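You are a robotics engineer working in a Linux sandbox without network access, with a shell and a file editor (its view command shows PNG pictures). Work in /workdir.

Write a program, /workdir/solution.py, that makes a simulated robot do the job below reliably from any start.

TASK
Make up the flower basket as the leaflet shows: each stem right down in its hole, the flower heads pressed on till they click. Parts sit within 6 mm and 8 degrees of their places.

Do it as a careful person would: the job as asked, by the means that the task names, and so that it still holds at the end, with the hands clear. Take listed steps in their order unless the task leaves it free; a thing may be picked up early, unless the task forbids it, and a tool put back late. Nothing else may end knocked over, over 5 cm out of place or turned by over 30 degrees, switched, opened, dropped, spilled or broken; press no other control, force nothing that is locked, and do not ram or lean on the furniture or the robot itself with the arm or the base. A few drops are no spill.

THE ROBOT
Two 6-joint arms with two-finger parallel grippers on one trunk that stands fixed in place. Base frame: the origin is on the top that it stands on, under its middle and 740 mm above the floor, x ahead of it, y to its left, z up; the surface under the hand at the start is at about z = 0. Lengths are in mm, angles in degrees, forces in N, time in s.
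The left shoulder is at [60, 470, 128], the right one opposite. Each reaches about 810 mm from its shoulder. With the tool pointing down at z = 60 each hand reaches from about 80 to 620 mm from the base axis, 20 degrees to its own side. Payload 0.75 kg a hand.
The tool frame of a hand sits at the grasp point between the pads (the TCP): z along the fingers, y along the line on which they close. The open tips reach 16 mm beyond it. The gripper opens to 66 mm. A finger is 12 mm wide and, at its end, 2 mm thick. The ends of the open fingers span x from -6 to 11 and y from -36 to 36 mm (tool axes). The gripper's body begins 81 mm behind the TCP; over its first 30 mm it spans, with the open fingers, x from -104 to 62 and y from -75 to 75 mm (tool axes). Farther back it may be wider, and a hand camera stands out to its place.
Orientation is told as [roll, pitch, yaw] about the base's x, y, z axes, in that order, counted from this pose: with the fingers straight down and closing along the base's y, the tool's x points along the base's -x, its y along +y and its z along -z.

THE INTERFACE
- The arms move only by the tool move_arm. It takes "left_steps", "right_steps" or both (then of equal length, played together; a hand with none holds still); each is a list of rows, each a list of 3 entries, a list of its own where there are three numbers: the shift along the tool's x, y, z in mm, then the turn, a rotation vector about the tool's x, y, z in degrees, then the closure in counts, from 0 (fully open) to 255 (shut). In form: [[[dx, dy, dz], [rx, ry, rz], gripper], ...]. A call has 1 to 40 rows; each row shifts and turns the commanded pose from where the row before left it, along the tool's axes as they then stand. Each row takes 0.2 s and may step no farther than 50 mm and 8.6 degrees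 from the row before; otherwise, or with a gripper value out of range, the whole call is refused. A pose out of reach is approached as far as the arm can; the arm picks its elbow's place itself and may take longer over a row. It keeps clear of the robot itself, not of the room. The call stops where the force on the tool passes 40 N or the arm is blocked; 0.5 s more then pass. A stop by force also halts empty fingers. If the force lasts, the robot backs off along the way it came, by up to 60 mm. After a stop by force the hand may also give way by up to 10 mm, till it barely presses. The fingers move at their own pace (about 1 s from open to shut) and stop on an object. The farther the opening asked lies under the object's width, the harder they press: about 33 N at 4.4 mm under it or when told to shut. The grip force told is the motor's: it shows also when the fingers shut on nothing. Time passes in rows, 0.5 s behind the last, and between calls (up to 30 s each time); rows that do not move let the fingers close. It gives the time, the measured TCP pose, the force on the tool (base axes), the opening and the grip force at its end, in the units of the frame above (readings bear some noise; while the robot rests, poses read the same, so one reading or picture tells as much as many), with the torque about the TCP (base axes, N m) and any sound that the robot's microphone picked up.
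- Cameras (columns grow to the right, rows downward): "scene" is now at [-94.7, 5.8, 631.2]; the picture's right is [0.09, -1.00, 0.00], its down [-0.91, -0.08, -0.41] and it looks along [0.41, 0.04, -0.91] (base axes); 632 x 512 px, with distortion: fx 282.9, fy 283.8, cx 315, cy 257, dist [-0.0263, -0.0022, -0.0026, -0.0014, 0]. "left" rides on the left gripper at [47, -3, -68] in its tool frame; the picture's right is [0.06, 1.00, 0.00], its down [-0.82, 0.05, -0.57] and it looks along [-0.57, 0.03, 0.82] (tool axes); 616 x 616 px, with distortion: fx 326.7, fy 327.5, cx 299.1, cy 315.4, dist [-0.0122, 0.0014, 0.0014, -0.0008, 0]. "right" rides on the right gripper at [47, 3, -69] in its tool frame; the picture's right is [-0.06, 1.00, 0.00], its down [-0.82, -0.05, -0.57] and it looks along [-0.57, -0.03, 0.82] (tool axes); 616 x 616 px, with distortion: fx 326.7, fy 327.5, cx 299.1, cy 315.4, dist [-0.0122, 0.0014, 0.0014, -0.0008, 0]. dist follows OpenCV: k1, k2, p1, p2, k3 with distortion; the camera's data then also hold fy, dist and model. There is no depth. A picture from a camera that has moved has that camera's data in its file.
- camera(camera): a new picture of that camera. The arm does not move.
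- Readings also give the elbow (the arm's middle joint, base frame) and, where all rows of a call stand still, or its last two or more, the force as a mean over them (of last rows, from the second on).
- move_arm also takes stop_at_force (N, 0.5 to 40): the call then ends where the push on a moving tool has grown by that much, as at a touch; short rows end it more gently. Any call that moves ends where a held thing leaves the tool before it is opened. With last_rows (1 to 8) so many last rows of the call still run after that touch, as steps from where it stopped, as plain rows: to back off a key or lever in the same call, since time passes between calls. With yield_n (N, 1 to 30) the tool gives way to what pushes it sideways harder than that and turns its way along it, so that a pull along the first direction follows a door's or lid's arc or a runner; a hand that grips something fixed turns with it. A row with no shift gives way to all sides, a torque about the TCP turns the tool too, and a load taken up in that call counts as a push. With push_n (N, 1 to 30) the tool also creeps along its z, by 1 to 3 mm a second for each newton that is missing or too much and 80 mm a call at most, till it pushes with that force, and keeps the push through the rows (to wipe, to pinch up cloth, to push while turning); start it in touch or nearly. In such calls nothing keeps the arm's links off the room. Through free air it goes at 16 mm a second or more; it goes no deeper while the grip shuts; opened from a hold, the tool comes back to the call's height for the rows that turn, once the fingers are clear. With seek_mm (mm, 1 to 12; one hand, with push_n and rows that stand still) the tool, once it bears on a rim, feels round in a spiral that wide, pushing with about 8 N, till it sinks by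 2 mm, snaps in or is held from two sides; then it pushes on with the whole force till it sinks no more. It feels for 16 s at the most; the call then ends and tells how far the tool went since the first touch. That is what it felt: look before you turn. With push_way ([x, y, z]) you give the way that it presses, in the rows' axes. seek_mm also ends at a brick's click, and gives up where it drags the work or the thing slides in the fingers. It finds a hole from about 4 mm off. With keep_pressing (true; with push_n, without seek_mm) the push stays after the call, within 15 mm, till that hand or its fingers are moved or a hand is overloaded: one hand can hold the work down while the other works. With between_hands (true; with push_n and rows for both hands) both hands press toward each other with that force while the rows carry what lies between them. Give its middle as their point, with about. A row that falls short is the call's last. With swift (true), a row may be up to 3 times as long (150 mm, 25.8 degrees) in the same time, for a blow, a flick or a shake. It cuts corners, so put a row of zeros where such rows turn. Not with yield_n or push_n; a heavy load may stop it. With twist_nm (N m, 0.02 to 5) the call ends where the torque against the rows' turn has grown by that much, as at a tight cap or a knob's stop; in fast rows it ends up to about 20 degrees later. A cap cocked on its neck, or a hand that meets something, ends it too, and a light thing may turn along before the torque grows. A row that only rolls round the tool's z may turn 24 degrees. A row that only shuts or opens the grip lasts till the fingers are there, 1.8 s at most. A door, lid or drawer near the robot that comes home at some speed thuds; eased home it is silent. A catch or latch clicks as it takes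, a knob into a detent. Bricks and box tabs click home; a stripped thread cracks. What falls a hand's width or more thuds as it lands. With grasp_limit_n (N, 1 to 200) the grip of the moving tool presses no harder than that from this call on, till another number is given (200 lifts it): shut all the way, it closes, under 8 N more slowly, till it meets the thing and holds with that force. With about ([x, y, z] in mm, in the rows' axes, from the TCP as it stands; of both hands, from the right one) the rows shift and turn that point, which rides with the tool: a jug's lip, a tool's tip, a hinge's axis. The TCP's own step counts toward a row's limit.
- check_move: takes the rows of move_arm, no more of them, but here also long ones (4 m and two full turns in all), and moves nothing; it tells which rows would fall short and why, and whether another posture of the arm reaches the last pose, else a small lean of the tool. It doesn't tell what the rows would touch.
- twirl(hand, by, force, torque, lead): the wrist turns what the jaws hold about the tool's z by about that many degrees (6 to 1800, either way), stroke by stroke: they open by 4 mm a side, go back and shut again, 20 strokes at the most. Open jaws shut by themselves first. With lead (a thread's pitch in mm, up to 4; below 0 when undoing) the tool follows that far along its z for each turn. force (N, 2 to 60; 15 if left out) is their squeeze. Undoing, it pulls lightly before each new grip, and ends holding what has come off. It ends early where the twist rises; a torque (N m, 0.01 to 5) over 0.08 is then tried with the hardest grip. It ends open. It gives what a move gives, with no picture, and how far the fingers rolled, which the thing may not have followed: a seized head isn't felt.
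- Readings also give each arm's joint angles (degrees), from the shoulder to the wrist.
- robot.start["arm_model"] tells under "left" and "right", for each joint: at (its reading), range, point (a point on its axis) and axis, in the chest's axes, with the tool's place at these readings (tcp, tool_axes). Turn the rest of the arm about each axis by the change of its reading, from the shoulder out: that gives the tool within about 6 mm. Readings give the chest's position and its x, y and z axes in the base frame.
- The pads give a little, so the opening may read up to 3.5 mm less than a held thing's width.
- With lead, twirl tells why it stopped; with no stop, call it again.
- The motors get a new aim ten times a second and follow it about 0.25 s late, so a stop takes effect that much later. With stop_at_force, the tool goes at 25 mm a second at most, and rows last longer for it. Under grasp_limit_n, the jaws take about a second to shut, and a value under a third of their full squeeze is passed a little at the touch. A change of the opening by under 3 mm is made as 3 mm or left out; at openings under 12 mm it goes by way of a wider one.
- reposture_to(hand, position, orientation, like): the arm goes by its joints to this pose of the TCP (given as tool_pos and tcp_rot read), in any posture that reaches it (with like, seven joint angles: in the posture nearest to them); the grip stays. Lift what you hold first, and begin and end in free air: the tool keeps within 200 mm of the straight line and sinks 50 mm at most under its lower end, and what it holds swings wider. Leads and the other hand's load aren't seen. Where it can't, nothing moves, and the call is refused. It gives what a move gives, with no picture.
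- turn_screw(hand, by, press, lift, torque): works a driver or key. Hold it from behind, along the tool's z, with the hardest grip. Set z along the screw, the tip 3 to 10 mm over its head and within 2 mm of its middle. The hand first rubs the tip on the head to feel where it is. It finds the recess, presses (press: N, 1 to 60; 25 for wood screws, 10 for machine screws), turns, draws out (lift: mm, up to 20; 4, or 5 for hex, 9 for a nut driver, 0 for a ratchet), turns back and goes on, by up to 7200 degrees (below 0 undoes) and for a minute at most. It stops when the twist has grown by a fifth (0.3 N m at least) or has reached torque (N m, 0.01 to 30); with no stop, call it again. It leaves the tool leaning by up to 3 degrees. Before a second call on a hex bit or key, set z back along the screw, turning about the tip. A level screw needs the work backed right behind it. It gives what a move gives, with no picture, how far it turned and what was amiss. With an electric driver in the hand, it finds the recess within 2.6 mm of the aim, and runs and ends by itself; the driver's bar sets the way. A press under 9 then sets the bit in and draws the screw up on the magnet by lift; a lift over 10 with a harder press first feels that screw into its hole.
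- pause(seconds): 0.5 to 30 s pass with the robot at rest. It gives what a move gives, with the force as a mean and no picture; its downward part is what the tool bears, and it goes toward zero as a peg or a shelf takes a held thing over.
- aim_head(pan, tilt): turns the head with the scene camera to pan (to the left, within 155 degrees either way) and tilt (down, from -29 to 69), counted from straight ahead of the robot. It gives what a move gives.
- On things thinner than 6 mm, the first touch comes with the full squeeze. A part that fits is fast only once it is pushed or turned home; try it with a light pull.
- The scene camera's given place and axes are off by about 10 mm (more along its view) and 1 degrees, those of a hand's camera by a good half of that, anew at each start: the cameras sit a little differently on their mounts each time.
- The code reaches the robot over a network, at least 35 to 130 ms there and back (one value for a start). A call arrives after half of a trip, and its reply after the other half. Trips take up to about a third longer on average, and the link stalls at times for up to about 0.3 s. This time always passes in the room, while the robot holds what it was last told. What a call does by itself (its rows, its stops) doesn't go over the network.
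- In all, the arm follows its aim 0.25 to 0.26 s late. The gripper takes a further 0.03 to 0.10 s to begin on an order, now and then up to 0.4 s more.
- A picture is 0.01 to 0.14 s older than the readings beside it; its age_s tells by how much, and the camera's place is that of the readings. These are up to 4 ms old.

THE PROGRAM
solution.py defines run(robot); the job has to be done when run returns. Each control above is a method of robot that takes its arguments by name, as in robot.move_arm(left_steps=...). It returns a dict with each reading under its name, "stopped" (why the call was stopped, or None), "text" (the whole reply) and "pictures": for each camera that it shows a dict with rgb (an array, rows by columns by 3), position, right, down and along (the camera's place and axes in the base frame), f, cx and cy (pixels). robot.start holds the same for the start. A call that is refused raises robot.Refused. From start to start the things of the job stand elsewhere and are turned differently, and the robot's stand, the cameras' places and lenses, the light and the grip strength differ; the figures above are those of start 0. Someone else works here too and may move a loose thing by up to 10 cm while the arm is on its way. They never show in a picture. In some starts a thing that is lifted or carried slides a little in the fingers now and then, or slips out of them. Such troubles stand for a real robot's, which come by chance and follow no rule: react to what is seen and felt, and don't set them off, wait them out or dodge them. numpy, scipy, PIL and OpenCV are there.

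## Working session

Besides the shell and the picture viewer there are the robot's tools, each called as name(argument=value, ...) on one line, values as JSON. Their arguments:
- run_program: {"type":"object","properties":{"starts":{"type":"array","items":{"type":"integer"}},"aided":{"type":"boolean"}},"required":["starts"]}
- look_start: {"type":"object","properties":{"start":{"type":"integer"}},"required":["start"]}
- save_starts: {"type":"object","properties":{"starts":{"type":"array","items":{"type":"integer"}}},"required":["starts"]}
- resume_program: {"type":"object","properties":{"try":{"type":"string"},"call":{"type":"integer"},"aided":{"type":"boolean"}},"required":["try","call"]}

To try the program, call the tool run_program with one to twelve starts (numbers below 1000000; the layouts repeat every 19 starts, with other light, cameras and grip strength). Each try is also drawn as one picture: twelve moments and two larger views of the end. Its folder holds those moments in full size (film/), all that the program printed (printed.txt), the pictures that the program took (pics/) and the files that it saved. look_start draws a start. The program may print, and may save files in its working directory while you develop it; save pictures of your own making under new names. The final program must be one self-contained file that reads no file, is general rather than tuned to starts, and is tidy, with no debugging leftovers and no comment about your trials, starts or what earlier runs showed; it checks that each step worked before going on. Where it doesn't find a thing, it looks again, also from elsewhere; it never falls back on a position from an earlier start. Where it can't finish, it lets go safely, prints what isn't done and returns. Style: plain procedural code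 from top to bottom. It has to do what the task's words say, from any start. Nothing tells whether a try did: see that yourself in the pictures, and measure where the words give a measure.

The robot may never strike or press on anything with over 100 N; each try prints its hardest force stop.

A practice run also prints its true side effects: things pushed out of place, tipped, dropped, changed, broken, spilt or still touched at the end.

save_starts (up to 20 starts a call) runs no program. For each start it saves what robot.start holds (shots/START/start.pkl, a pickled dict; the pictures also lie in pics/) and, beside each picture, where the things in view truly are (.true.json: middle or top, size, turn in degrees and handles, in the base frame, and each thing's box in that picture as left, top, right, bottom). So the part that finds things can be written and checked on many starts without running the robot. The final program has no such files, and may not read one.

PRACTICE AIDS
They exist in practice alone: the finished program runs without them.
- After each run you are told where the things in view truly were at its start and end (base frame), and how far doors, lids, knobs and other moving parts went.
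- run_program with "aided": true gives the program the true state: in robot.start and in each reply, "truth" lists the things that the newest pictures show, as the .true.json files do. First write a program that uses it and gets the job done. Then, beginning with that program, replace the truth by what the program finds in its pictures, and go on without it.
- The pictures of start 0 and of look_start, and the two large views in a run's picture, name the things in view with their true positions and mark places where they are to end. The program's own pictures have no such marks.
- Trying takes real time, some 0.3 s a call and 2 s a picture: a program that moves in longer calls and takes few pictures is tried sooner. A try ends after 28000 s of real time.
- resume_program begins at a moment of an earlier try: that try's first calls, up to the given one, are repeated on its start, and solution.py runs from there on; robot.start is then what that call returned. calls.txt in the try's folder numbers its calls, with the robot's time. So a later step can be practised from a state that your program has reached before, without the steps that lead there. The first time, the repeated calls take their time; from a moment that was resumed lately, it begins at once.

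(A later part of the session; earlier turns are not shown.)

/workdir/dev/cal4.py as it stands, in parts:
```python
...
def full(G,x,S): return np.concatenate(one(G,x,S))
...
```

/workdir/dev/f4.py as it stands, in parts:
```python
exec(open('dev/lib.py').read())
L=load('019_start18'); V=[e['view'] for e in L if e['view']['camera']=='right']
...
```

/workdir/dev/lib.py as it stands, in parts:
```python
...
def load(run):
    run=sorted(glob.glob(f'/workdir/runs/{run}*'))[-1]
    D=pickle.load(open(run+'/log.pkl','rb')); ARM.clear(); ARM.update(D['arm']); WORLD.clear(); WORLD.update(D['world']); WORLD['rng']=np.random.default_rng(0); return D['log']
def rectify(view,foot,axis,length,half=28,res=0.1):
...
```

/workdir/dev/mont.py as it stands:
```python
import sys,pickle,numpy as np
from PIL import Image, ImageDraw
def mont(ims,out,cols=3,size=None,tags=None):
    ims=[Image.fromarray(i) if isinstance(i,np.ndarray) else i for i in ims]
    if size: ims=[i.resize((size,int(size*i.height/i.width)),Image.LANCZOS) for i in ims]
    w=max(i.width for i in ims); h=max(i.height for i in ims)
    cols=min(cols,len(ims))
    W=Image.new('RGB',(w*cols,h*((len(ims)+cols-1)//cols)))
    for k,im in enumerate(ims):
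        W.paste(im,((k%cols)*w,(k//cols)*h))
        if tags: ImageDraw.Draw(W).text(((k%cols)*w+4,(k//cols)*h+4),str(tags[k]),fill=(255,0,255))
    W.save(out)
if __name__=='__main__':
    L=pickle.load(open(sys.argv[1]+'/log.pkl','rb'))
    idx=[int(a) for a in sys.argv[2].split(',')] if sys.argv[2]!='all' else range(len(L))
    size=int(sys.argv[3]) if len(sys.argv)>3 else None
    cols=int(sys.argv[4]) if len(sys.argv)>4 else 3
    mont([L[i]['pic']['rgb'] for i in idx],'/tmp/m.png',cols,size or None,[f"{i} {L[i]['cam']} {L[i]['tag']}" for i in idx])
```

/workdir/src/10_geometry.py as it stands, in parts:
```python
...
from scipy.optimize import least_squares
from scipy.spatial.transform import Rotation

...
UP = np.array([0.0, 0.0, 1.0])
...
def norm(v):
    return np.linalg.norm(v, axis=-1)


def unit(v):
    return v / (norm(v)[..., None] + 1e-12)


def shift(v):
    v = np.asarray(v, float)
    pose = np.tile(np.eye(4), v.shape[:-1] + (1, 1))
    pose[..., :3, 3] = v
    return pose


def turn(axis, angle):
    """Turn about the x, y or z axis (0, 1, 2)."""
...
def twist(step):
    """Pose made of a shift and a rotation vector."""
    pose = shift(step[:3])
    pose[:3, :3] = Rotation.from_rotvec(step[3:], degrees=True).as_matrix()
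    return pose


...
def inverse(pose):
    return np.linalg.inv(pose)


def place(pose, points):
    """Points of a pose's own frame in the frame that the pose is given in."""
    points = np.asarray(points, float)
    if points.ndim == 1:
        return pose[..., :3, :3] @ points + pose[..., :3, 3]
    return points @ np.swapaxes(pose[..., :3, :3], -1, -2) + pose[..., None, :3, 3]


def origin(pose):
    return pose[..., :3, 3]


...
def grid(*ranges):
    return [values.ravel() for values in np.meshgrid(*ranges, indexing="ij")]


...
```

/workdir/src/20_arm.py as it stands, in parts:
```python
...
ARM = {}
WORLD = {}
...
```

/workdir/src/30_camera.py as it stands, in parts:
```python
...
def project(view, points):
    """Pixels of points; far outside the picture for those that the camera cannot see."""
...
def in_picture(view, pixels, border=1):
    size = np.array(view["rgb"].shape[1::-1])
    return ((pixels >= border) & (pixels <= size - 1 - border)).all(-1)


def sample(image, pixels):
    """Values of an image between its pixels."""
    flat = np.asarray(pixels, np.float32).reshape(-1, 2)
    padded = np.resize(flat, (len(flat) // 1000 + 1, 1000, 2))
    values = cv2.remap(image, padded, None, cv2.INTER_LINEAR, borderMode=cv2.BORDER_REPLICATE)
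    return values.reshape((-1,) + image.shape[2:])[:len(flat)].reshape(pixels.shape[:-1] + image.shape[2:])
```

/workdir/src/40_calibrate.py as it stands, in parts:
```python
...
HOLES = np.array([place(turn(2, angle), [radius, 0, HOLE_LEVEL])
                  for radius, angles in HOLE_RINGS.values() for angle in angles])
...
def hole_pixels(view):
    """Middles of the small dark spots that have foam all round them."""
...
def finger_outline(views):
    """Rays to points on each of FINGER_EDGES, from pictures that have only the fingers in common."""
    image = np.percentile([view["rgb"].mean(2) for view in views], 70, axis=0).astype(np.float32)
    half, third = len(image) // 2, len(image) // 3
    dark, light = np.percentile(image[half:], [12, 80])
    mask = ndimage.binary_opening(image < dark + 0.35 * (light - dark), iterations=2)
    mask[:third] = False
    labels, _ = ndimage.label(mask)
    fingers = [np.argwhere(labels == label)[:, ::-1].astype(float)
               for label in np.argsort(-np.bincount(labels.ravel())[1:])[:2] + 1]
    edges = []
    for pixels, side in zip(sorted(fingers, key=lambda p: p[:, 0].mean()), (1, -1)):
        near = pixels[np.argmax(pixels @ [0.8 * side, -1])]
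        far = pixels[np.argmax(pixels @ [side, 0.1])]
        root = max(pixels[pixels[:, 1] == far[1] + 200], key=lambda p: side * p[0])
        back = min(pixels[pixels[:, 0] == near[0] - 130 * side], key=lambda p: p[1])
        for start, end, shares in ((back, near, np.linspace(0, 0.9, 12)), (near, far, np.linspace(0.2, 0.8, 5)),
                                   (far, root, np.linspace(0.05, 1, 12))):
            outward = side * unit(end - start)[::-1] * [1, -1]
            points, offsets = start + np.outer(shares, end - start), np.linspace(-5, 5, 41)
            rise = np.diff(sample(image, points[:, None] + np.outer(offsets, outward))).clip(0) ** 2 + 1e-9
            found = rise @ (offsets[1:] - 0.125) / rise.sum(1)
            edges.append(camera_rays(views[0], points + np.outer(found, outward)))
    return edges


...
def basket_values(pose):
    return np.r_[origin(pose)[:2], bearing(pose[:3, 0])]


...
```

View /tmp/m.png

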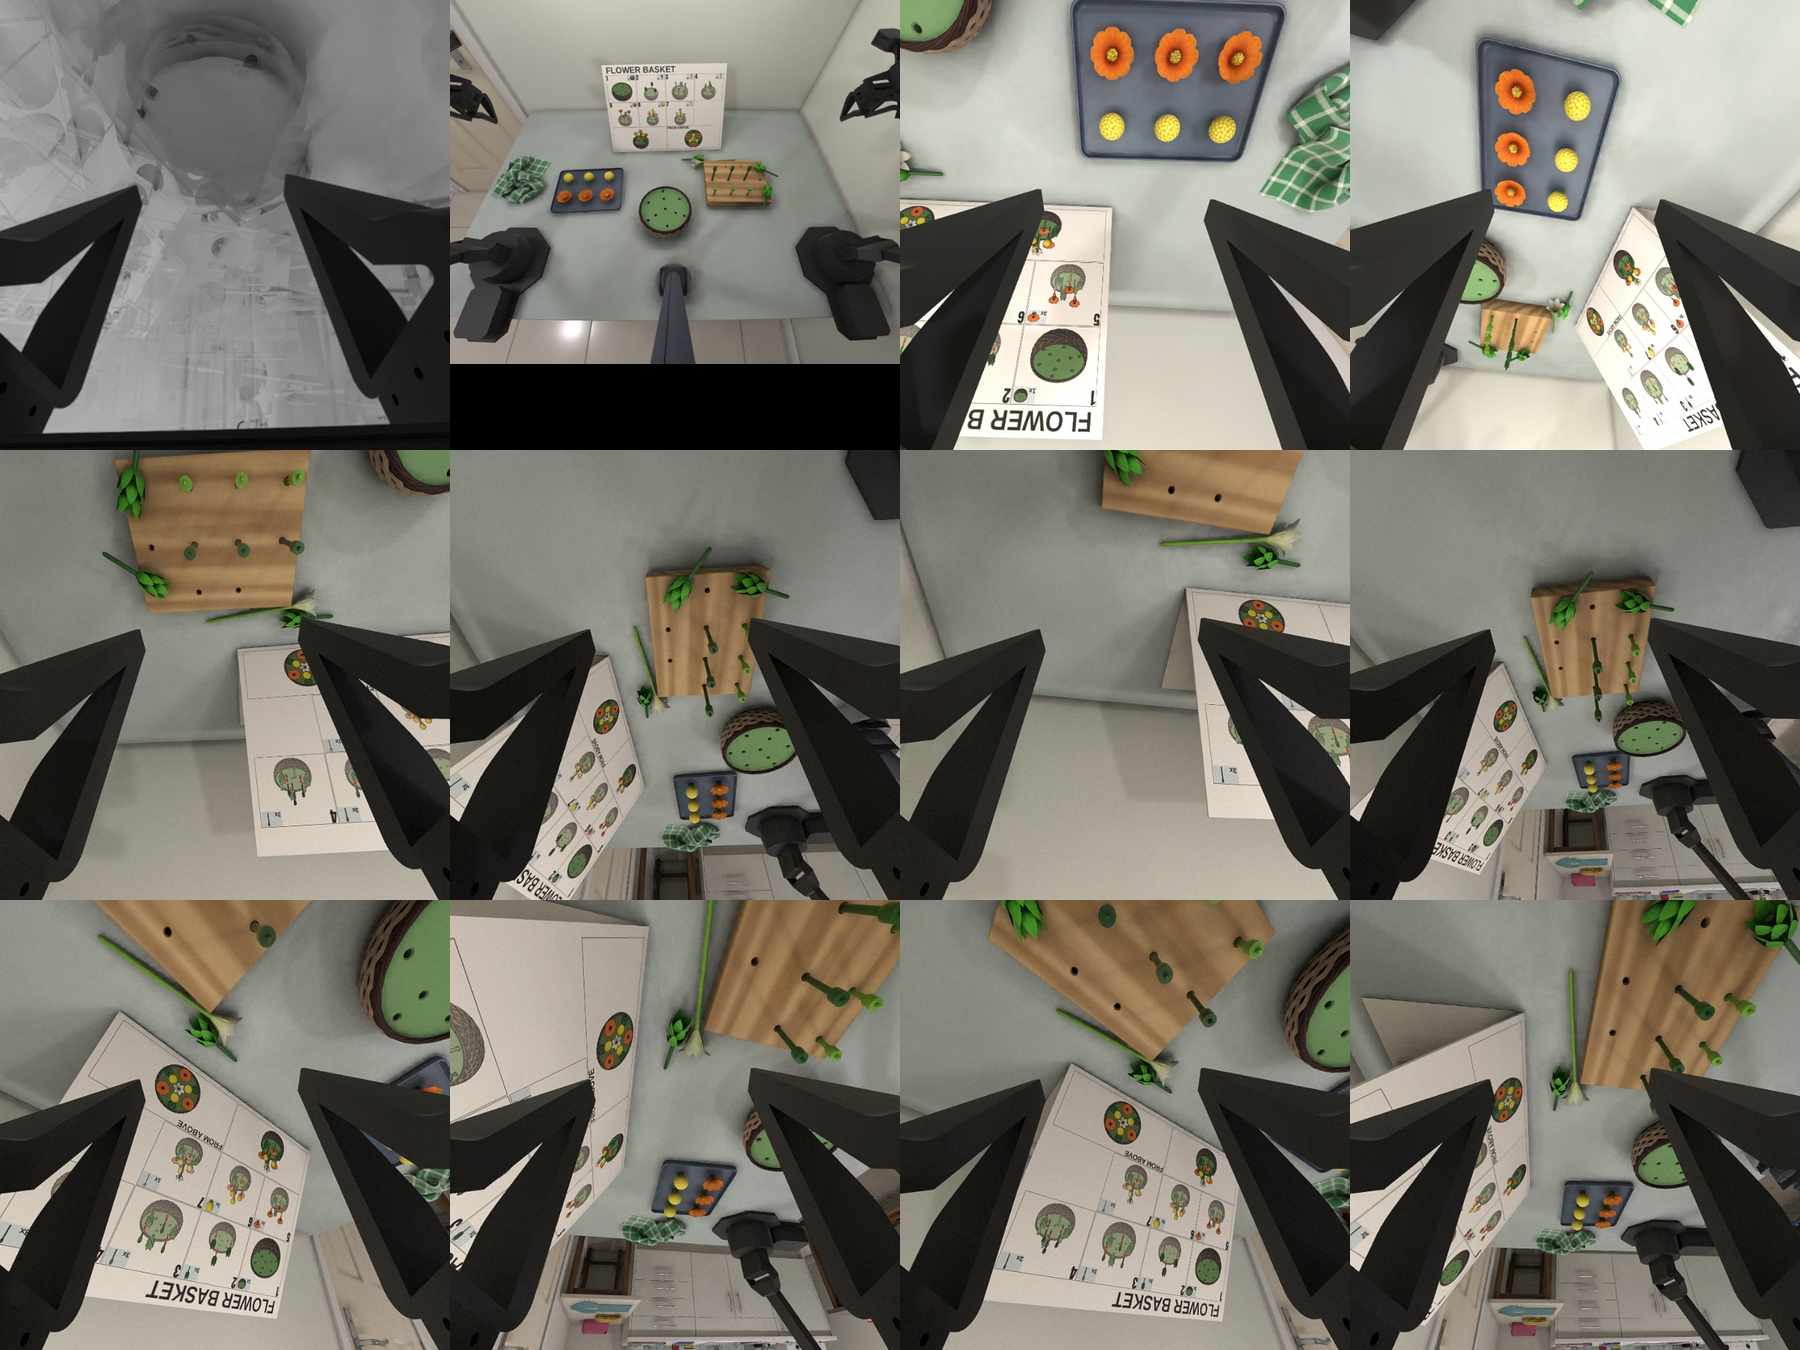

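```bash
cd /workdir; python - <<'E'
s=open('src/40_calibrate.py').read()
s=s.replace("    mask[:third] = False\n","    mask[:third] = mask[-third // 2:] = False\n")
open('src/40_calibrate.py','w').write(s)
E
cat > dev/f5.py <<'E'
exec(open('dev/lib.py').read())
runs=[r.split('/')[-1] for r in sorted(glob.glob('runs/01[89]*')) if 'start18' not in r]
x,y=grid(np.arange(120,460,12.),np.arange(-480,480,12.)); P=np.c_[x,y,0*x]
H={c:np.zeros((260,400)) for c in ('scene','hand')}; tiles=[]
for n,r in enumerate(runs):
    run=glob.glob('runs/'+r)[0]; D=pickle.load(open(run+'/log.pkl','rb')); L=D['log']; out=r[4:]
    for c in ('scene','left','right'):
        V=[e['view'] for e in L if e['view']['camera']==c]; W=[]
        for v in V:
            px=project(v,P); col=sample(v['rgb'],px[in_picture(v,px)]).astype(float)+1
            col=col[(np.ptp(col,axis=1)<.25*col.max(1))&(col.max(1)>60)]; W.append(np.median(col,0))
        W=np.array(W); w=np.median(W,0); out+=f' | {w.round().astype(int)} b{np.std(np.log(W[:,1])):.2f} c{np.std(np.log(W[:,0]/W[:,2])):.3f}'
        h=np.zeros((260,400))
        for v in V:
            im=(cv2.GaussianBlur(v['rgb'],(0,0),.8).reshape(-1,3)+4.)/(w+4); im=im[im.max(1)>.25]
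            u,vv=np.log(im[:,1]/im[:,0]),np.log(im[:,1]/im[:,2])
            h+=np.histogram2d(vv,u,[260,400],[[-.6,2],[-1.4,1.2]])[0]
        H['scene' if c=='scene' else 'hand']+=h
        if c!='scene' and n in(0,5): tiles.append(h)
    print(out)
def show(h):
    im=np.log(1+h); im=cv2.applyColorMap((255*np.clip(im/(.75*im.max()),0,1)).astype(np.uint8),cv2.COLORMAP_TURBO)[::-1,:,::-1].copy(); im=cv2.resize(im,(600,520))
    for u in np.arange(-1.2,1.2,.2): X=int((u+1.4)/2.6*600); cv2.line(im,(X,505),(X,520),(255,255,255)); cv2.putText(im,f'{u:.1f}',(X-12,502),0,.35,(255,255,255))
    for v in np.arange(-.4,2,.2): Y=int(520-(v+.6)/2.6*520); cv2.line(im,(0,Y),(10,Y),(255,255,255)); cv2.putText(im,f'{v:.1f}',(12,Y+3),0,.35,(255,255,255))
    return im
mont([show(h) for h in [H['scene'],H['hand']]+tiles],'/tmp/m.png',3)
E
python dev/f5.py
```

```text
start0 | [158 167 158] b0.00 c0.000 | [135 137 128] b0.04 c0.003 | [154 157 146] b0.07 c0.007
start1 | [157 167 166] b0.00 c0.000 | [176 179 173] b0.04 c0.006 | [170 178 176] b0.06 c0.009
start10 | [171 178 170] b0.00 c0.000 | [150 155 144] b0.04 c0.004 | [161 167 157] b0.06 c0.005
start11 | [143 145 138] b0.00 c0.000 | [132 134 125] b0.08 c0.006 | [149 153 148] b0.09 c0.009
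start3 | [150 149 142] b0.00 c0.000 | [143 142 131] b0.07 c0.010 | [158 157 148] b0.06 c0.007
start4 | [135 138 129] b0.00 c0.000 | [145 155 154] b0.04 c0.004 | [140 145 138] b0.10 c0.004
start5 | [124 126 115] b0.00 c0.000 | [117 120 109] b0.03 c0.005 | [125 132 120] b0.09 c0.005
start6 | [158 161 146] b0.00 c0.000 | [152 158 139] b0.07 c0.007 | [161 164 151] b0.11 c0.005
start7 | [155 160 152] b0.00 c0.000 | [136 144 135] b0.04 c0.005 | [152 160 150] b0.06 c0.006
start9 | [138 148 145] b0.00 c0.000 | [131 141 134] b0.04 c0.008 | [131 139 130] b0.10 c0.004
start14 | [139 142 135] b0.00 c0.000 | [178 182 170] b0.05 c0.005 | [135 137 129] b0.06 c0.010
start15 | [133 129 114] b0.00 c0.000 | [125 132 124] b0.03 c0.005 | [138 142 130] b0.08 c0.010
start16 | [136 138 128] b0.00 c0.000 | [173 179 169] b0.05 c0.003 | [154 164 158] b0.05 c0.006
start17 | [163 162 152] b0.00 c0.000 | [153 160 151] b0.05 c0.004 | [132 134 126] b0.05 c0.006
```

View /tmp/m.png

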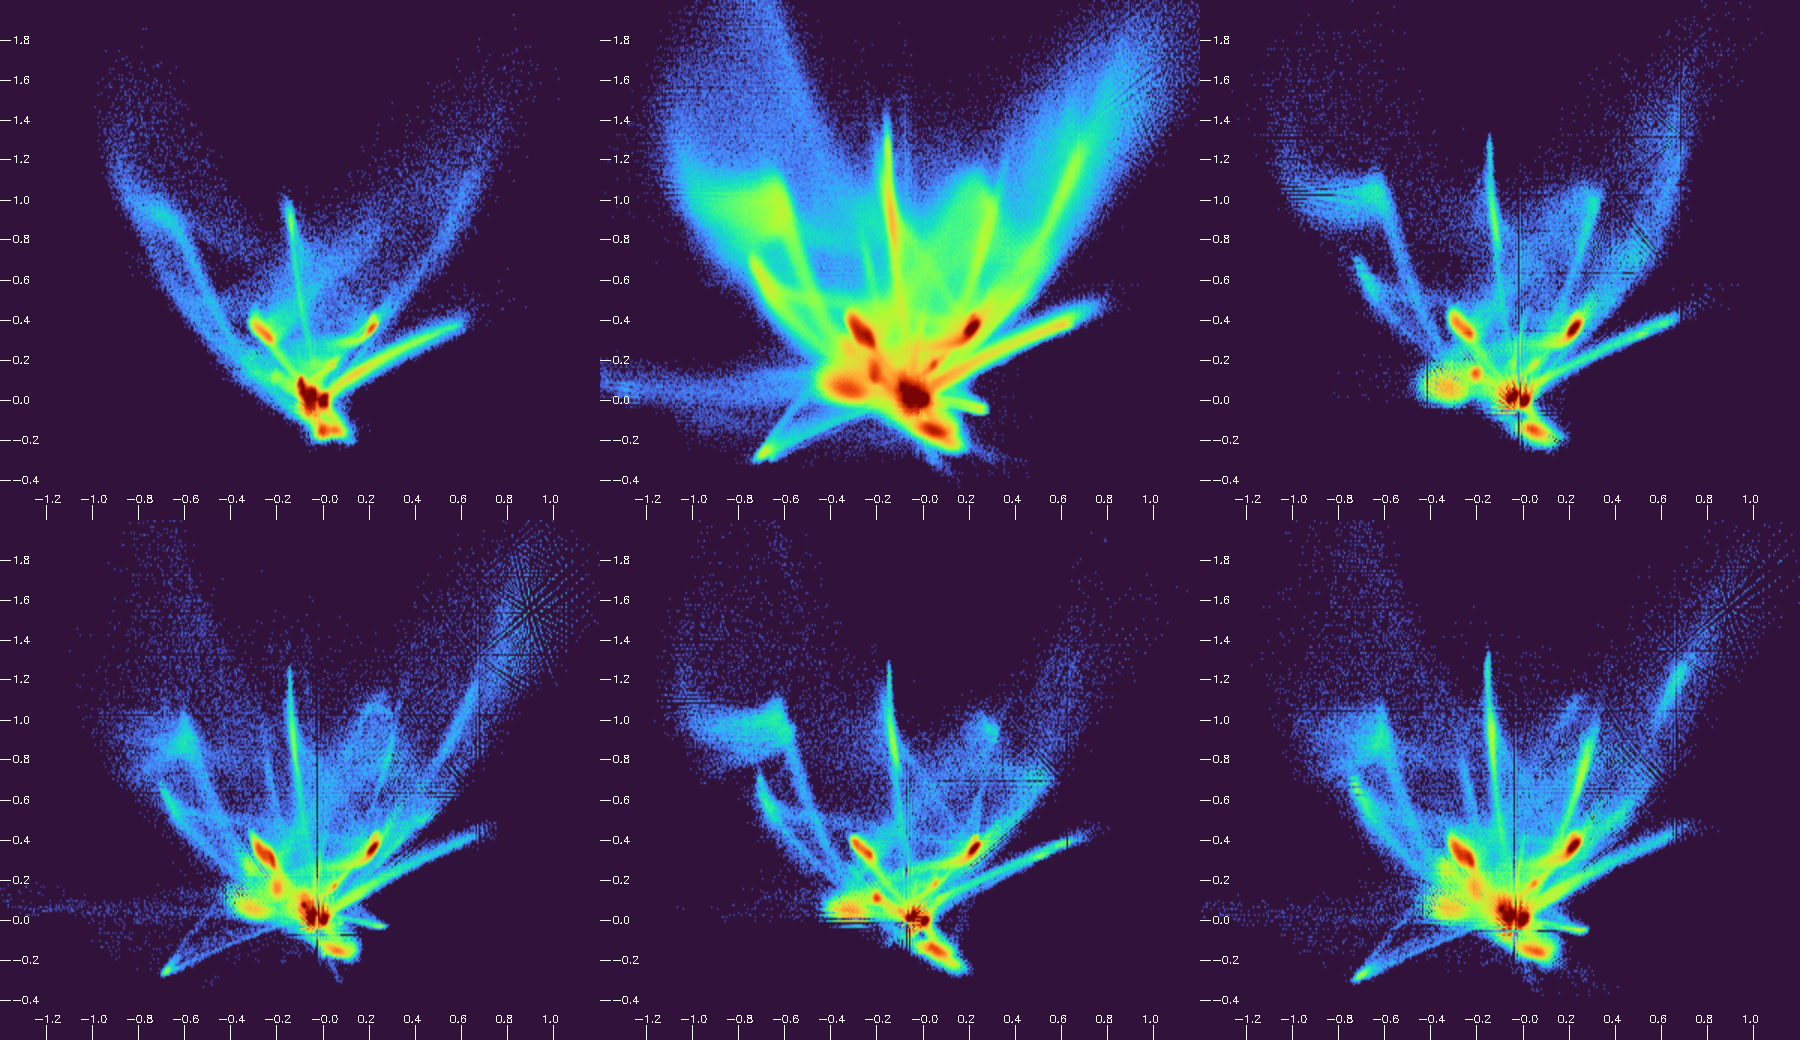

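```bash
cd /workdir
cat > src/50_things.py <<'E'


# ---------------------------------------------------------------- shapes of the things

def round_piece(colour, *profile):
    """Convex piece that is round about z, given by (height, radius) pairs."""
    heights, radii = np.array(profile, float).T
    ring = np.exp(2j * np.pi * np.arange(24) / 24)
    corners = np.array([[r * c.real, r * c.imag, h] for h, r in profile for c in ring])
    rim = np.c_[np.r_[0, radii, 0], np.r_[heights[0], heights, heights[-1]]]
    normals = unit(np.diff(rim, axis=0)[:, ::-1] * [1, -1])
    return {"colour": colour, "corners": corners, "profile": (heights, radii),
            "normals": normals, "levels": (normals * rim[1:]).sum(1)}


def flat_piece(colour, corners):
    """Convex piece with flat faces."""
    corners = np.array(corners, float)
    faces = np.unique(ConvexHull(corners).equations.round(4), axis=0)
    return {"colour": colour, "corners": corners, "normals": faces[:, :3], "levels": -faces[:, 3]}


def block(colour, length, depth, height):
    return flat_piece(colour, np.transpose(grid([-length / 2, length / 2], [-depth / 2, depth / 2], [0, height])))


def stem_pieces(colour, collar):
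    return [round_piece(colour, (0, 2.8), (collar - 21, 2.8)),
            round_piece(colour, (collar - 21, 2.8), (collar - 14, 5.8), (collar, 5.8)),
            round_piece(colour, (collar, 1.8), (collar + 7, 1.8))]


LEAFLET_FACE = turn(1, 31)
SHAPES = {
    "leaf sprig": [round_piece("leaf", (0, 2.7), (38, 2.7)),
                   round_piece("leaf", (36, 3), (50, 10.5), (64, 13), (77, 11), (87, 3))],
    "short stem": stem_pieces("lime", 72),
    "long stem": stem_pieces("pine", 102),
    "cosmos head": [round_piece("calyx", (0, 5), (9, 7.6)), round_piece("orange", (9, 7.6), (21, 22), (25, 22))],
    "pompom head": [round_piece("calyx", (0, 5), (9, 7)),
                    round_piece("yellow", *[(24 - 16 * np.cos(a), 16 * np.sin(a)) for a in np.linspace(0.2, 2.94, 9)])],
    "lily": [round_piece("lime", (0, 2.8), (136, 2.8)), round_piece("pale", (136, 3), (170, 22))],
    "basket": [round_piece(None, (0, 74), (53, 80)), round_piece("foam", (58, 71), (58.1, 71))],
    "rack": [block("wood", 209, 168, 34)],
    "tray": [block("blue", 226, 160, 14)],
    "leaflet": [flat_piece(None, [[x, y, z] for y in (-213, 213) for x, z in ((0, 0), (156, 259), (160, 0))])],
}
FURNITURE = ("basket", "rack", "tray", "leaflet")
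LENGTH = {kind: max(piece["corners"][:, 2].max() for piece in pieces) for kind, pieces in SHAPES.items()}
BOUND = {kind: max(norm(piece["corners"] - LENGTH[kind] / 2 * UP).max() for piece in pieces)
         for kind, pieces in SHAPES.items()}


def radius_at(kind, heights):
    return np.max([np.interp(heights, *piece["profile"], left=0, right=0) for piece in SHAPES[kind]], axis=0)


def middle(thing):
    return place(thing["pose"], LENGTH[thing["kind"]] / 2 * UP)


def distance_to(things, points, limit=60.0):
    """Distance from points to the nearest of the things, up to a limit; below zero inside."""
    flat = points.reshape(-1, 3)
    found = np.full(len(flat), limit)
    squares = (flat * flat).sum(1)
    for thing in things:
        centre = middle(thing)
        near = np.nonzero(squares - flat @ (2 * centre) < (BOUND[thing["kind"]] + limit) ** 2 - centre @ centre)[0]
        local = (flat[near] - origin(thing["pose"])) @ thing["pose"][:3, :3]
        polar = np.c_[np.hypot(local[:, 0], local[:, 1]), local[:, 2]]
        for piece in SHAPES[thing["kind"]]:
            beyond = piece["normals"] @ (polar if "profile" in piece else local).T - piece["levels"][:, None]
            found[near] = np.minimum(found[near], beyond.max(0))
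    return found.reshape(points.shape[:-1])


def furniture():
    return [WORLD[kind] for kind in FURNITURE if kind in WORLD]


def standing_things(*but):
    """All known things that no hand holds."""
    left_out = list(but) + [arm["holds"] for arm in ARM.values()]
    return [thing for thing in furniture() + WORLD["parts"] if all(thing is not other for other in left_out)]
E
sed -i 's/^from scipy.spatial.transform import Rotation/from scipy.spatial import ConvexHull\nfrom scipy.spatial.transform import Rotation/' src/10_geometry.py
cat > src/55_vision.py <<'E'


# ---------------------------------------------------------------- colours

# Each colour is a stretch in the plane of log(green / red) and log(green / blue), with its width.
COLOURS = {"foam": ((0.21, 0.34), (0.25, 0.41), 0.10), "wood": ((-0.22, 0.29), (-0.31, 0.43), 0.09),
           "blue": ((0.0, -0.14), (0.17, -0.23), 0.08), "yellow": ((-0.12, 0.62), (-0.16, 2.0), 0.17),
           "orange": ((-0.78, 0.85), (-0.8, 2.0), 0.36), "lime": ((0.2, 0.75), (0.3, 1.3), 0.2),
           "leaf": ((0.55, 0.8), (1.0, 1.9), 0.3), "pine": ((0.5, 0.58), (0.8, 0.9), 0.19),
           "calyx": ((0.2, 0.7), (0.4, 1.3), 0.25), "pale": ((-0.07, 0.12), (-0.04, 0.3), 0.09),
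           "print": ((0.08, 0.18), (0.4, 0.6), 0.14)}


def table_white(view):
    """The table's colour, by which the camera's colour cast and brightness are told."""
    pixels = project(view, np.transpose(grid(np.arange(120, 440, 12.0), np.arange(-480, 480, 12.0), [0])))
    colours = sample(view["rgb"], pixels[in_picture(view, pixels)]).astype(float)
    return np.median(colours[(np.ptp(colours, axis=1) < 0.25 * colours.max(1)) & (colours.max(1) > 60)], axis=0)


def tint(view, colour):
    """Map of how well the pixels match a colour, from 0 to 1. "black" is the robot itself."""
    maps = view.setdefault("maps", {})
    if not maps:
        image = cv2.GaussianBlur(view["rgb"].astype(np.float32), (0, 0), 0.7)
        maps["balanced"] = (image + 4) / (WORLD["white"][view["camera"]] + 4).astype(np.float32)
        red, green, blue = cv2.split(maps["balanced"])
        maps["hue"] = np.log(green / red) + 1j * np.log(green / blue)
        maps["black"] = ((green < 0.36) & (abs(maps["hue"]) < 0.25)).astype(np.float32)
    if colour not in maps:
        start, end = (complex(*point) for point in COLOURS[colour][:2])
        share = ((maps["hue"] - start) / (end - start)).real.clip(0, 1)
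        off = abs(maps["hue"] - start - share * (end - start)) / COLOURS[colour][2]
        maps[colour] = ((2 - 1.5 * off).clip(0, 1) * (1 - maps["black"])).astype(np.float32)
    return maps[colour]


def votes(view, colour, points):
    """1 where points show a colour, -1 where they do not and 0 where the view cannot tell."""
    key = "votes " + colour
    if key not in view.get("maps", {}):
        image = (2 * tint(view, colour) - 1) * (1 - tint(view, "black")) * (1 - view.get("explained", 0))
        image[[0, -1]] = image[:, [0, -1]] = 0
        view["maps"][key] = image.astype(np.float32)
    return sample(view["maps"][key], project(view, points))


def climb(score, poses, spread, frame=None, rounds=6, keep=8):
    """Improves the best of some poses by ever smaller random steps about a frame that rides with them."""
    frame = np.eye(4) if frame is None else frame
    for share in 0.62 ** np.arange(rounds):
        poses = poses[np.argsort(-score(poses))[:keep]]
        steps = WORLD["rng"].normal(size=(480 // len(poses), 6)) * spread * share
        moves = shift(steps[:, :3]) @ turn(0, steps[:, 3]) @ turn(1, steps[:, 4]) @ turn(2, steps[:, 5])
        poses = np.concatenate([poses, (poses[:, None] @ frame @ moves @ inverse(frame)).reshape(-1, 4, 4)])
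    scores = score(poses)
    return poses[np.argmax(scores)], scores.max()


# ---------------------------------------------------------------- fitting outlines

def hull_of(view, pose, piece):
    """Corners of a piece that lie on its outline in a view, and their pixels."""
    corners = place(pose, piece["corners"])
    pixels = project(view, corners)
    order = cv2.convexHull(pixels.astype(np.float32), returnPoints=False).ravel()
    return (corners[order], pixels[order]) if pixels.min() > -900 else (corners[:0], pixels[:0])


def hidden(view, points, things):
    """Which points lie in or behind one of the things."""
    rays = unit(origin(view["pose"]) - points)
    return distance_to(things, points[:, None] + rays[:, None] * np.arange(2, 170, 3.0)[:, None], 2.0).min(1) < 0


def outline(view, thing, others):
    """For each piece of a thing: its colour, points on its visible outline and their outward normals."""
    pieces = [piece for piece in SHAPES[thing["kind"]] if piece["colour"]]
    hulls = [hull_of(view, thing["pose"], piece) for piece in pieces]
    for piece, (corners, pixels) in zip(pieces, hulls):
        if len(corners) < 3:
            continue
        sides = np.roll(pixels, -1, 0) - pixels
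        marks = np.r_[0, np.cumsum(norm(sides))]
        at = np.arange(0.5, marks[-1], max(2.5, marks[-1] / 70))
        index = np.searchsorted(marks, at) - 1
        share = (at - marks[index]) / norm(sides[index])
        points = corners[index] + share[:, None] * (np.roll(corners, -1, 0) - corners)[index]
        normals, spots = unit(sides[index])[:, ::-1] * [1, -1], project(view, points)
        free = in_picture(view, spots, 4) & ~hidden(view, points, others)
        for _, other in hulls:
            if other is not pixels and len(other) > 2:
                free &= [cv2.pointPolygonTest(other.astype(np.float32), tuple(spot), True) < -1
                         for spot in spots + 1.5 * normals]
        if free.any():
            yield piece["colour"], points[free], normals[free]


def find_edges(view, colour, spots, normals, reach):
    """Where along the normals a colour ends. Returns the offsets and their worth: 0 where there is no edge and
    NaN where the robot is in the way."""
    offsets = np.arange(-round(reach) - 3, round(reach) + 3.1, 0.5)
    lines = spots[:, None] + normals[:, None] * offsets[:, None]
    match, black = sample(tint(view, colour), lines), sample(tint(view, "black"), lines)
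    step = ndimage.correlate1d(match, np.r_[[0.2] * 5, 0, 0, 0, [-0.2] * 5], axis=1, mode="nearest")
    step *= ndimage.maximum_filter1d(black, 13, axis=1) < 0.9
    step *= in_picture(view, lines, 2)
    best = np.argmax(step * np.exp(-0.4 * (offsets / reach) ** 2), axis=1)
    change = norm(np.gradient(sample(tint(view, "balanced"), lines), axis=1)) ** 2 + 1e-9
    change *= abs(offsets - offsets[best, None]) < 1.6
    worth = step[np.arange(len(best)), best]
    blocked = black[:, abs(offsets) <= 3].max(1) > 0.9
    return change @ offsets / change.sum(1), np.where(worth > 0.35, worth, np.where(blocked, np.nan, 0))


def sightings(view, thing, others, reach):
    """Points of a thing, picture normals, the levels along them at which they are seen, and each one's worth."""
    reach = max(2.5, reach * view["focal"][0] / norm(middle(thing) - origin(view["pose"])))
    for colour, points, normals in outline(view, thing, others):
        spots = project(view, points)
        offsets, worth = find_edges(view, colour, spots, normals, reach)
        yield points, normals, (spots * normals).sum(1) + offsets, worth * EDGE_WEIGHT.get(colour, 1.0)
    if thing["kind"] == "basket":
        if "hole pixels" not in view:
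            view["hole pixels"] = hole_pixels(view)
        for hole in place(thing["pose"], empty_holes()):
            gaps = norm(view["hole pixels"] - project(view, hole))
            if len(gaps) and gaps.min() < reach + 2:
                yield np.array([hole, hole]), np.eye(2), view["hole pixels"][gaps.argmin()], np.full(2, 4.0)


def empty_holes():
    filled = [part["hole"] for part in WORLD["parts"] if "hole" in part]
    return np.delete(HOLES, filled, axis=0)


EDGE_WEIGHT = {"foam": 0.15, "orange": 0.35, "pale": 0.3}


def fit(priors, views, reach, slack=None):
    """Moves things so that their outlines meet the edges in the views, within `reach` mm at first.
    priors: (thing, frame, spread) for each thing; it shifts and turns about that frame, by about its spread.
    slack: for each view the spread of its camera's pose; those cameras are moved too."""
    movers = list(priors) + [(view, view["pose"], spread) for view, spread in zip(views, slack or [])]
    starts = [mover["pose"] for mover, _, _ in movers]
    spreads = np.concatenate([spread for _, _, spread in movers]) + 1e-4
    values = np.zeros(len(spreads))
    for reach in np.geomspace(reach, 1.2, 4):
        slopes, misses, weights = [np.zeros((0, len(values)))], [[]], [[]]
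        for seen, view in enumerate(views, len(priors)):
            for index, (thing, _, _) in enumerate(priors):
                for points, normals, levels, worth in sightings(view, thing, standing_things(thing), reach):
                    level = (project(view, points) * normals).sum(1)
                    pull = np.transpose([(project(view, points + way) * normals).sum(1) - level for way in np.eye(3)])
                    rows = np.zeros((len(points), len(values)))
                    for moved, sign in [(index, 1)] + [(seen, -1)] * bool(slack):
                        frame = movers[moved][1]
                        spin = np.radians(np.cross(points - origin(frame), pull))
                        rows[:, 6 * moved:6 * moved + 6] = sign * np.c_[pull @ frame[:3, :3], spin @ frame[:3, :3]]
                    slopes.append(rows), misses.append(levels - level), weights.append(np.nan_to_num(worth))
        slopes, misses, weights = np.concatenate(slopes), np.concatenate(misses), np.concatenate(weights)
        step = np.zeros(len(values))
        for scale in np.geomspace(2 * reach, 0.6 + 0.3 * reach, 6):
            trust = 0.25 * weights**2 / (1 + ((misses - slopes @ step) / scale) ** 2)
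            step = np.linalg.solve(slopes.T @ (slopes * trust[:, None]) + np.diag(spreads**-2.0),
                                   slopes.T @ (trust * misses) - values / spreads**2)
        values += step
        for (mover, frame, _), start, moved in zip(movers, starts, values.reshape(-1, 6)):
            mover["pose"] = frame @ twist(moved) @ inverse(frame) @ start


def agreement(thing, views):
    """Share of a thing's visible outline that the views bear out."""
    good = total = 0
    for view in views:
        scale = view["focal"][0] / norm(middle(thing) - origin(view["pose"]))
        for colour, points, normals in outline(view, thing, standing_things(thing)):
            reach = max(2.5, scale * (4 if colour in ("leaf", "orange", "pale", "foam") else 1.8))
            worth = find_edges(view, colour, project(view, points), normals, reach)[1]
            weight = 0.3 if colour == "pale" else 1
            good, total = good + weight * (worth > 0).sum(), total + weight * (worth >= 0).sum()
    return good / (total + 6)


# ---------------------------------------------------------------- finding the furniture

def frame_marks(length, depth, height, inset):
    along_x, along_y = np.linspace(-0.45, 0.45, 5) * length, np.linspace(-0.45, 0.45, 4) * depth
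    return np.concatenate([np.transpose(grid(along_x, [inset - depth / 2, depth / 2 - inset], [height])),
                           np.transpose(grid([inset - length / 2, length / 2 - inset], along_y, [height]))])


def ring_marks(radius, height, count):
    return place(turn(2, np.arange(count) * 360 / count), [radius, 0, height])


LEAFLET_PRINTS = np.array([[0, 156, 221], [0, 53, 211], [0, -49, 215], [0, -151, 211], [0, 155, 121],
                           [0, 53, 121], [0, -49, 121], [0, 104, 40], [0, -99, 48]], float)
# Colour, points that show it and points that do not.
MARKS = {
    "basket": ("foam", np.r_[ring_marks(45, 58, 8), ring_marks(65, 58, 16)],
               np.r_[ring_marks(77, 58, 16), ring_marks(95, 58, 8)]),
    "rack": ("wood", np.r_[frame_marks(209, 168, 34, 25), frame_marks(209, 168, 34, 6)],
             np.r_[frame_marks(209, 168, 17, -16), frame_marks(209, 168, 17, -30)]),
    "tray": ("blue", np.r_[frame_marks(226, 160, 10, 25), frame_marks(226, 160, 10, 6)],
             np.r_[frame_marks(226, 160, 10, -8), frame_marks(226, 160, 10, -25)]),
    "leaflet": ("print", place(LEAFLET_FACE, np.concatenate([LEAFLET_PRINTS + [0, y, 0] for y in (-12, 0, 12)])),
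                place(LEAFLET_FACE, np.concatenate([LEAFLET_PRINTS + [0, y, z] for y, z in ((-42, 0), (42, 0), (30, -28))]))),
}
ON_TABLE = np.array([1, 1, 0, 0, 0, 1.0])


def find_furniture(kind, views, near=None, radius=120):
    """Best pose on the table, anywhere or near an earlier pose, and a score of up to 1."""
    colour, inside, outside = MARKS[kind]

    def score(poses, every=1):
        return np.mean([votes(view, colour, place(poses, inside[::every])).mean(-1)
                        - votes(view, colour, place(poses, outside[::every])).mean(-1) for view in views], 0) / 2

    if near is None:
        yaws = [0] if kind == "basket" else np.arange(-36, 37, 6) - 90 * (kind != "leaflet")
        x, y, yaw = grid(np.arange(120, 620, 14.0), np.arange(-440, 441, 14.0), yaws)
        poses = shift(np.c_[x, y, 0 * x]) @ turn(2, yaw)
    else:
        x, y = grid(*[np.linspace(-radius, radius, 25)] * 2)
        poses = near @ shift(np.c_[x, y, 0 * x])
    poses = poses[np.argsort(-score(poses, 4))[:600]]
    return climb(score, poses, ON_TABLE * [8, 8, 0, 0, 0, 0 if kind == "basket" else 4])
E
cat > dev/lib2.py <<'E'
exec(open('/workdir/dev/lib.py').read())
RUNS=[r.split('/')[-1] for r in sorted(glob.glob('/workdir/runs/01[89]*')) if 'start18' not in r]
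def load2(run):
    run=glob.glob('/workdir/runs/'+run) or sorted(glob.glob(f'/workdir/runs/{run}*'))
    D=pickle.load(open(run[-1]+'/log.pkl','rb')); ARM.clear(); ARM.update(D['arm']); WORLD.clear(); WORLD.update(D['world']); WORLD['rng']=np.random.default_rng(0); L=D['log']
    if 'white' not in WORLD:
        WORLD['white']={c:np.median([table_white(e['view']) for e in L if e['view']['camera']==c][:6],0) for c in set(e['view']['camera'] for e in L)}
        WORLD['basket']={'kind':'basket','pose':WORLD['basket']}; WORLD['parts']=[]
    return L
def draw(view,things,zoom=1,crop=None,size=None,edges=True):
    im=cv2.resize(view['rgb'],None,fx=zoom,fy=zoom,interpolation=cv2.INTER_CUBIC)
    P=lambda p:tuple(((np.asarray(p)+.5)*zoom-.5).round().astype(int).tolist())
    for t in things:
        if t['kind']=='leaflet':
            for p in project(view,place(t['pose'],MARKS['leaflet'][1])): cv2.circle(im,P(p),1,(255,0,255),-1)
            cv2.polylines(im,[np.array([P(p) for p in project(view,place(t['pose']@LEAFLET_FACE,np.array([[0,-213,0],[0,213,0],[0,213,302],[0,-213,302.]])))])],True,(255,0,255)); continue
        for colour,pts,n in outline(view,t,standing_things(t)):
            s=project(view,pts); o,w=find_edges(view,colour,s,n,3)
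            for p,ww in zip(s,w): cv2.circle(im,P(p),1,(255,0,255) if ww>0 else (0,255,255) if ww!=ww else (255,0,0),-1)
    if crop is not None:
        c=P(project(view,crop[0])); h=int(crop[1]*zoom*view['focal'][0]/norm(crop[0]-origin(view['pose'])))
        im=cv2.getRectSubPix(im,(2*h,2*h),c)
    if size: im=cv2.resize(im,(size,size*im.shape[0]//im.shape[1]),interpolation=cv2.INTER_AREA)
    return im
def true_parts(L):
    out=[]
    for e in L:
        for t in e.get('truth',[]):
            if t['name'] in SHAPES and all(norm(np.array(t['centre'])-o['centre'])>8 for o in out): out.append(t)
    return out
E
cat > dev/g1.py <<'E'
exec(open('dev/lib2.py').read())
ims=[]
for r in RUNS:
    L=load2(r); S=[e['view'] for e in L if e['tag']=='scene']; t0=time.time(); out=r[4:]
    for k in FURNITURE:
        p,s=find_furniture(k,S); out+=f' {k} {basket_values(p).round()} {s:.2f}'
        if k!='basket': WORLD[k]={'kind':k,'pose':p}
    for k,c in (('rack','right'),('tray','left')):
        V=[e['view'] for e in L if e['tag']=='survey' and e['view']['camera']==c]
        p,s=find_furniture(k,V,WORLD[k]['pose'],30); WORLD[k]['pose']=p
        fit([(WORLD[k],p,ON_TABLE*8)],V,8); out+=f' |{k} {basket_values(WORLD[k]["pose"]).round(1)} {agreement(WORLD[k],V):.2f}'
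        if r in RUNS[:2]: ims.append(draw(V[0],furniture(),2,(middle(WORLD[k]),150),600))
    V=[e['view'] for e in L if e['tag']!='scene']
    p,s=find_furniture('leaflet',V[::2],WORLD['leaflet']['pose'],30); out+=f' {basket_values(p).round()} {s:.2f}'; WORLD['leaflet']['pose']=p
    if r in RUNS[:2]: ims.append(draw(V[-2],furniture(),1))
    print(out,f'{time.time()-t0:.1f}s')
mont(ims,'/tmp/m.png',3)
E
python dev/g1.py
```

```text
start0 basket [277.  46.   0.] 0.97 rack [ 332. -201.  -85.] 0.92 tray [328. 305. -95.] 0.65 leaflet [509.  53.   5.] 0.88 |rack [ 322.9 -223.5  -85.2] 0.85 |tray [328.3 281.  -95.4] 0.70 [505.  31.   6.] 0.29 0.7s
start1 basket [260. -11.   0.] 0.97 rack [ 246. -274. -107.] 0.86 tray [241. 221. -93.] 0.83 leaflet [448. -16.  -0.] 0.88 |rack [ 261.4 -283.  -105.9] 0.86 |tray [264.7 228.1 -93.7] 0.93 [474. -20.   1.] 0.31 0.6s
start10 basket [250.   8.   0.] 1.00 rack [ 241. -219.  -92.] 0.94 tray [246. 259. -80.] 0.85 leaflet [415. -42.   5.] 0.90 |rack [ 264.  -219.4  -90.5] 0.78 |tray [264.7 270.5 -79.4] 0.91 [443. -44.   9.] 0.28 0.5s
start11 basket [293. -84.   0.] 0.98 rack [ 308. -308.  -82.] 0.94 tray [309. 145. -87.] 0.82 leaflet [470. -42.   2.] 0.86 |rack [ 332.3 -302.2  -80.5] 0.89 |tray [323.2 164.2 -86. ] 0.69 [498. -28.   6.] 0.30 0.5s
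start3 basket [319.  53.   0.] 1.00 rack [ 317. -207.  -91.] 0.92 tray [314. 278. -86.] 0.69 leaflet [468. -52.  -5.] 0.87 |rack [ 321.6 -218.7  -92. ] 0.84 |tray [324.7 262.3 -89.2] 0.76 [470. -65.  -6.] 0.42 0.6s
start4 basket [312.  40.   0.] 0.97 rack [ 323. -209.  -89.] 0.88 tray [302. 294. -83.] 0.71 leaflet [471.  36.   9.] 0.87 |rack [ 319.1 -215.1  -90.1] 0.89 |tray [311.4 280.4 -84.9] 0.75 [470.  21.   7.] 0.38 0.6s
start5 basket [324.  25.   0.] 1.00 rack [ 319. -220.  -85.] 0.94 tray [321. 270. -83.] 0.74 leaflet [483. 149.  -5.] 0.88 |rack [ 329.9 -215.3  -83.6] 0.85 |tray [315.3 279.5 -84.3] 0.75 [481. 171.  -6.] 0.32 0.5s
start6 basket [346. -14.   0.] 1.00 rack [ 340. -265.  -94.] 0.94 tray [334. 204. -87.] 0.75 leaflet [508.   3.  -5.] 0.88 |rack [ 329.7 -261.6  -92.3] 0.92 |tray [323.8 216.  -90.4] 0.75 [494.  20.  -5.] 0.38 0.6s
start7 basket [302.  39.   0.] 0.99 rack [ 296. -200.  -95.] 0.86 tray [299. 278. -82.] 0.75 leaflet [509. -71.   1.] 0.88 |rack [ 304.  -204.   -92.9] 0.80 |tray [310.9 268.1 -83.1] 0.78 [512. -72.  -0.] 0.35 0.5s
start9 basket [306. -70.   0.] 0.99 rack [ 307. -299.  -91.] 0.94 tray [301. 186. -91.] 0.82 leaflet [458.  24.   7.] 0.89 |rack [ 326.9 -315.6  -89.9] 0.87 |tray [314.9 181.2 -92.3] 0.70 [485.  12.   9.] 0.32 0.5s
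start14 basket [214.  27.   0.] 1.00 rack [ 330. -205.  -90.] 0.87 tray [309. 287. -86.] 0.76 leaflet [482.  24.   1.] 0.88 |rack [ 319.6 -219.5  -90.9] 0.87 |tray [309.2 287.8 -87.9] 0.73 [477.  13.   1.] 0.45 0.6s
start15 basket [269.  29.   0.] 1.00 rack [ 312. -206.  -88.] 0.92 tray [271. 276. -84.] 0.70 leaflet [462.  53. -10.] 0.87 |rack [ 332.  -212.6  -87.7] 0.81 |tray [299.2 271.6 -86. ] 0.83 [475.  52. -10.] 0.47 0.6s
start16 basket [292. -81.   0.] 1.00 rack [ 272. -304.  -88.] 0.84 tray [269. 152. -93.] 0.82 leaflet [443.  28.  -1.] 0.88 |rack [ 261.5 -311.8  -87.4] 0.71 |tray [274.7 164.8 -94.4] 0.88 [444.  30.  -1.] 0.27 0.5s
start17 basket [274.  13.   0.] 0.99 rack [ 333. -216.  -90.] 0.96 tray [296. 259. -81.] 0.72 leaflet [ 501. -121.   -2.] 0.87 |rack [ 325.4 -216.4  -90.1] 0.87 |tray [305.1 260.5 -83.6] 0.84 [ 490. -120.   -2.] 0.36 0.5s
```

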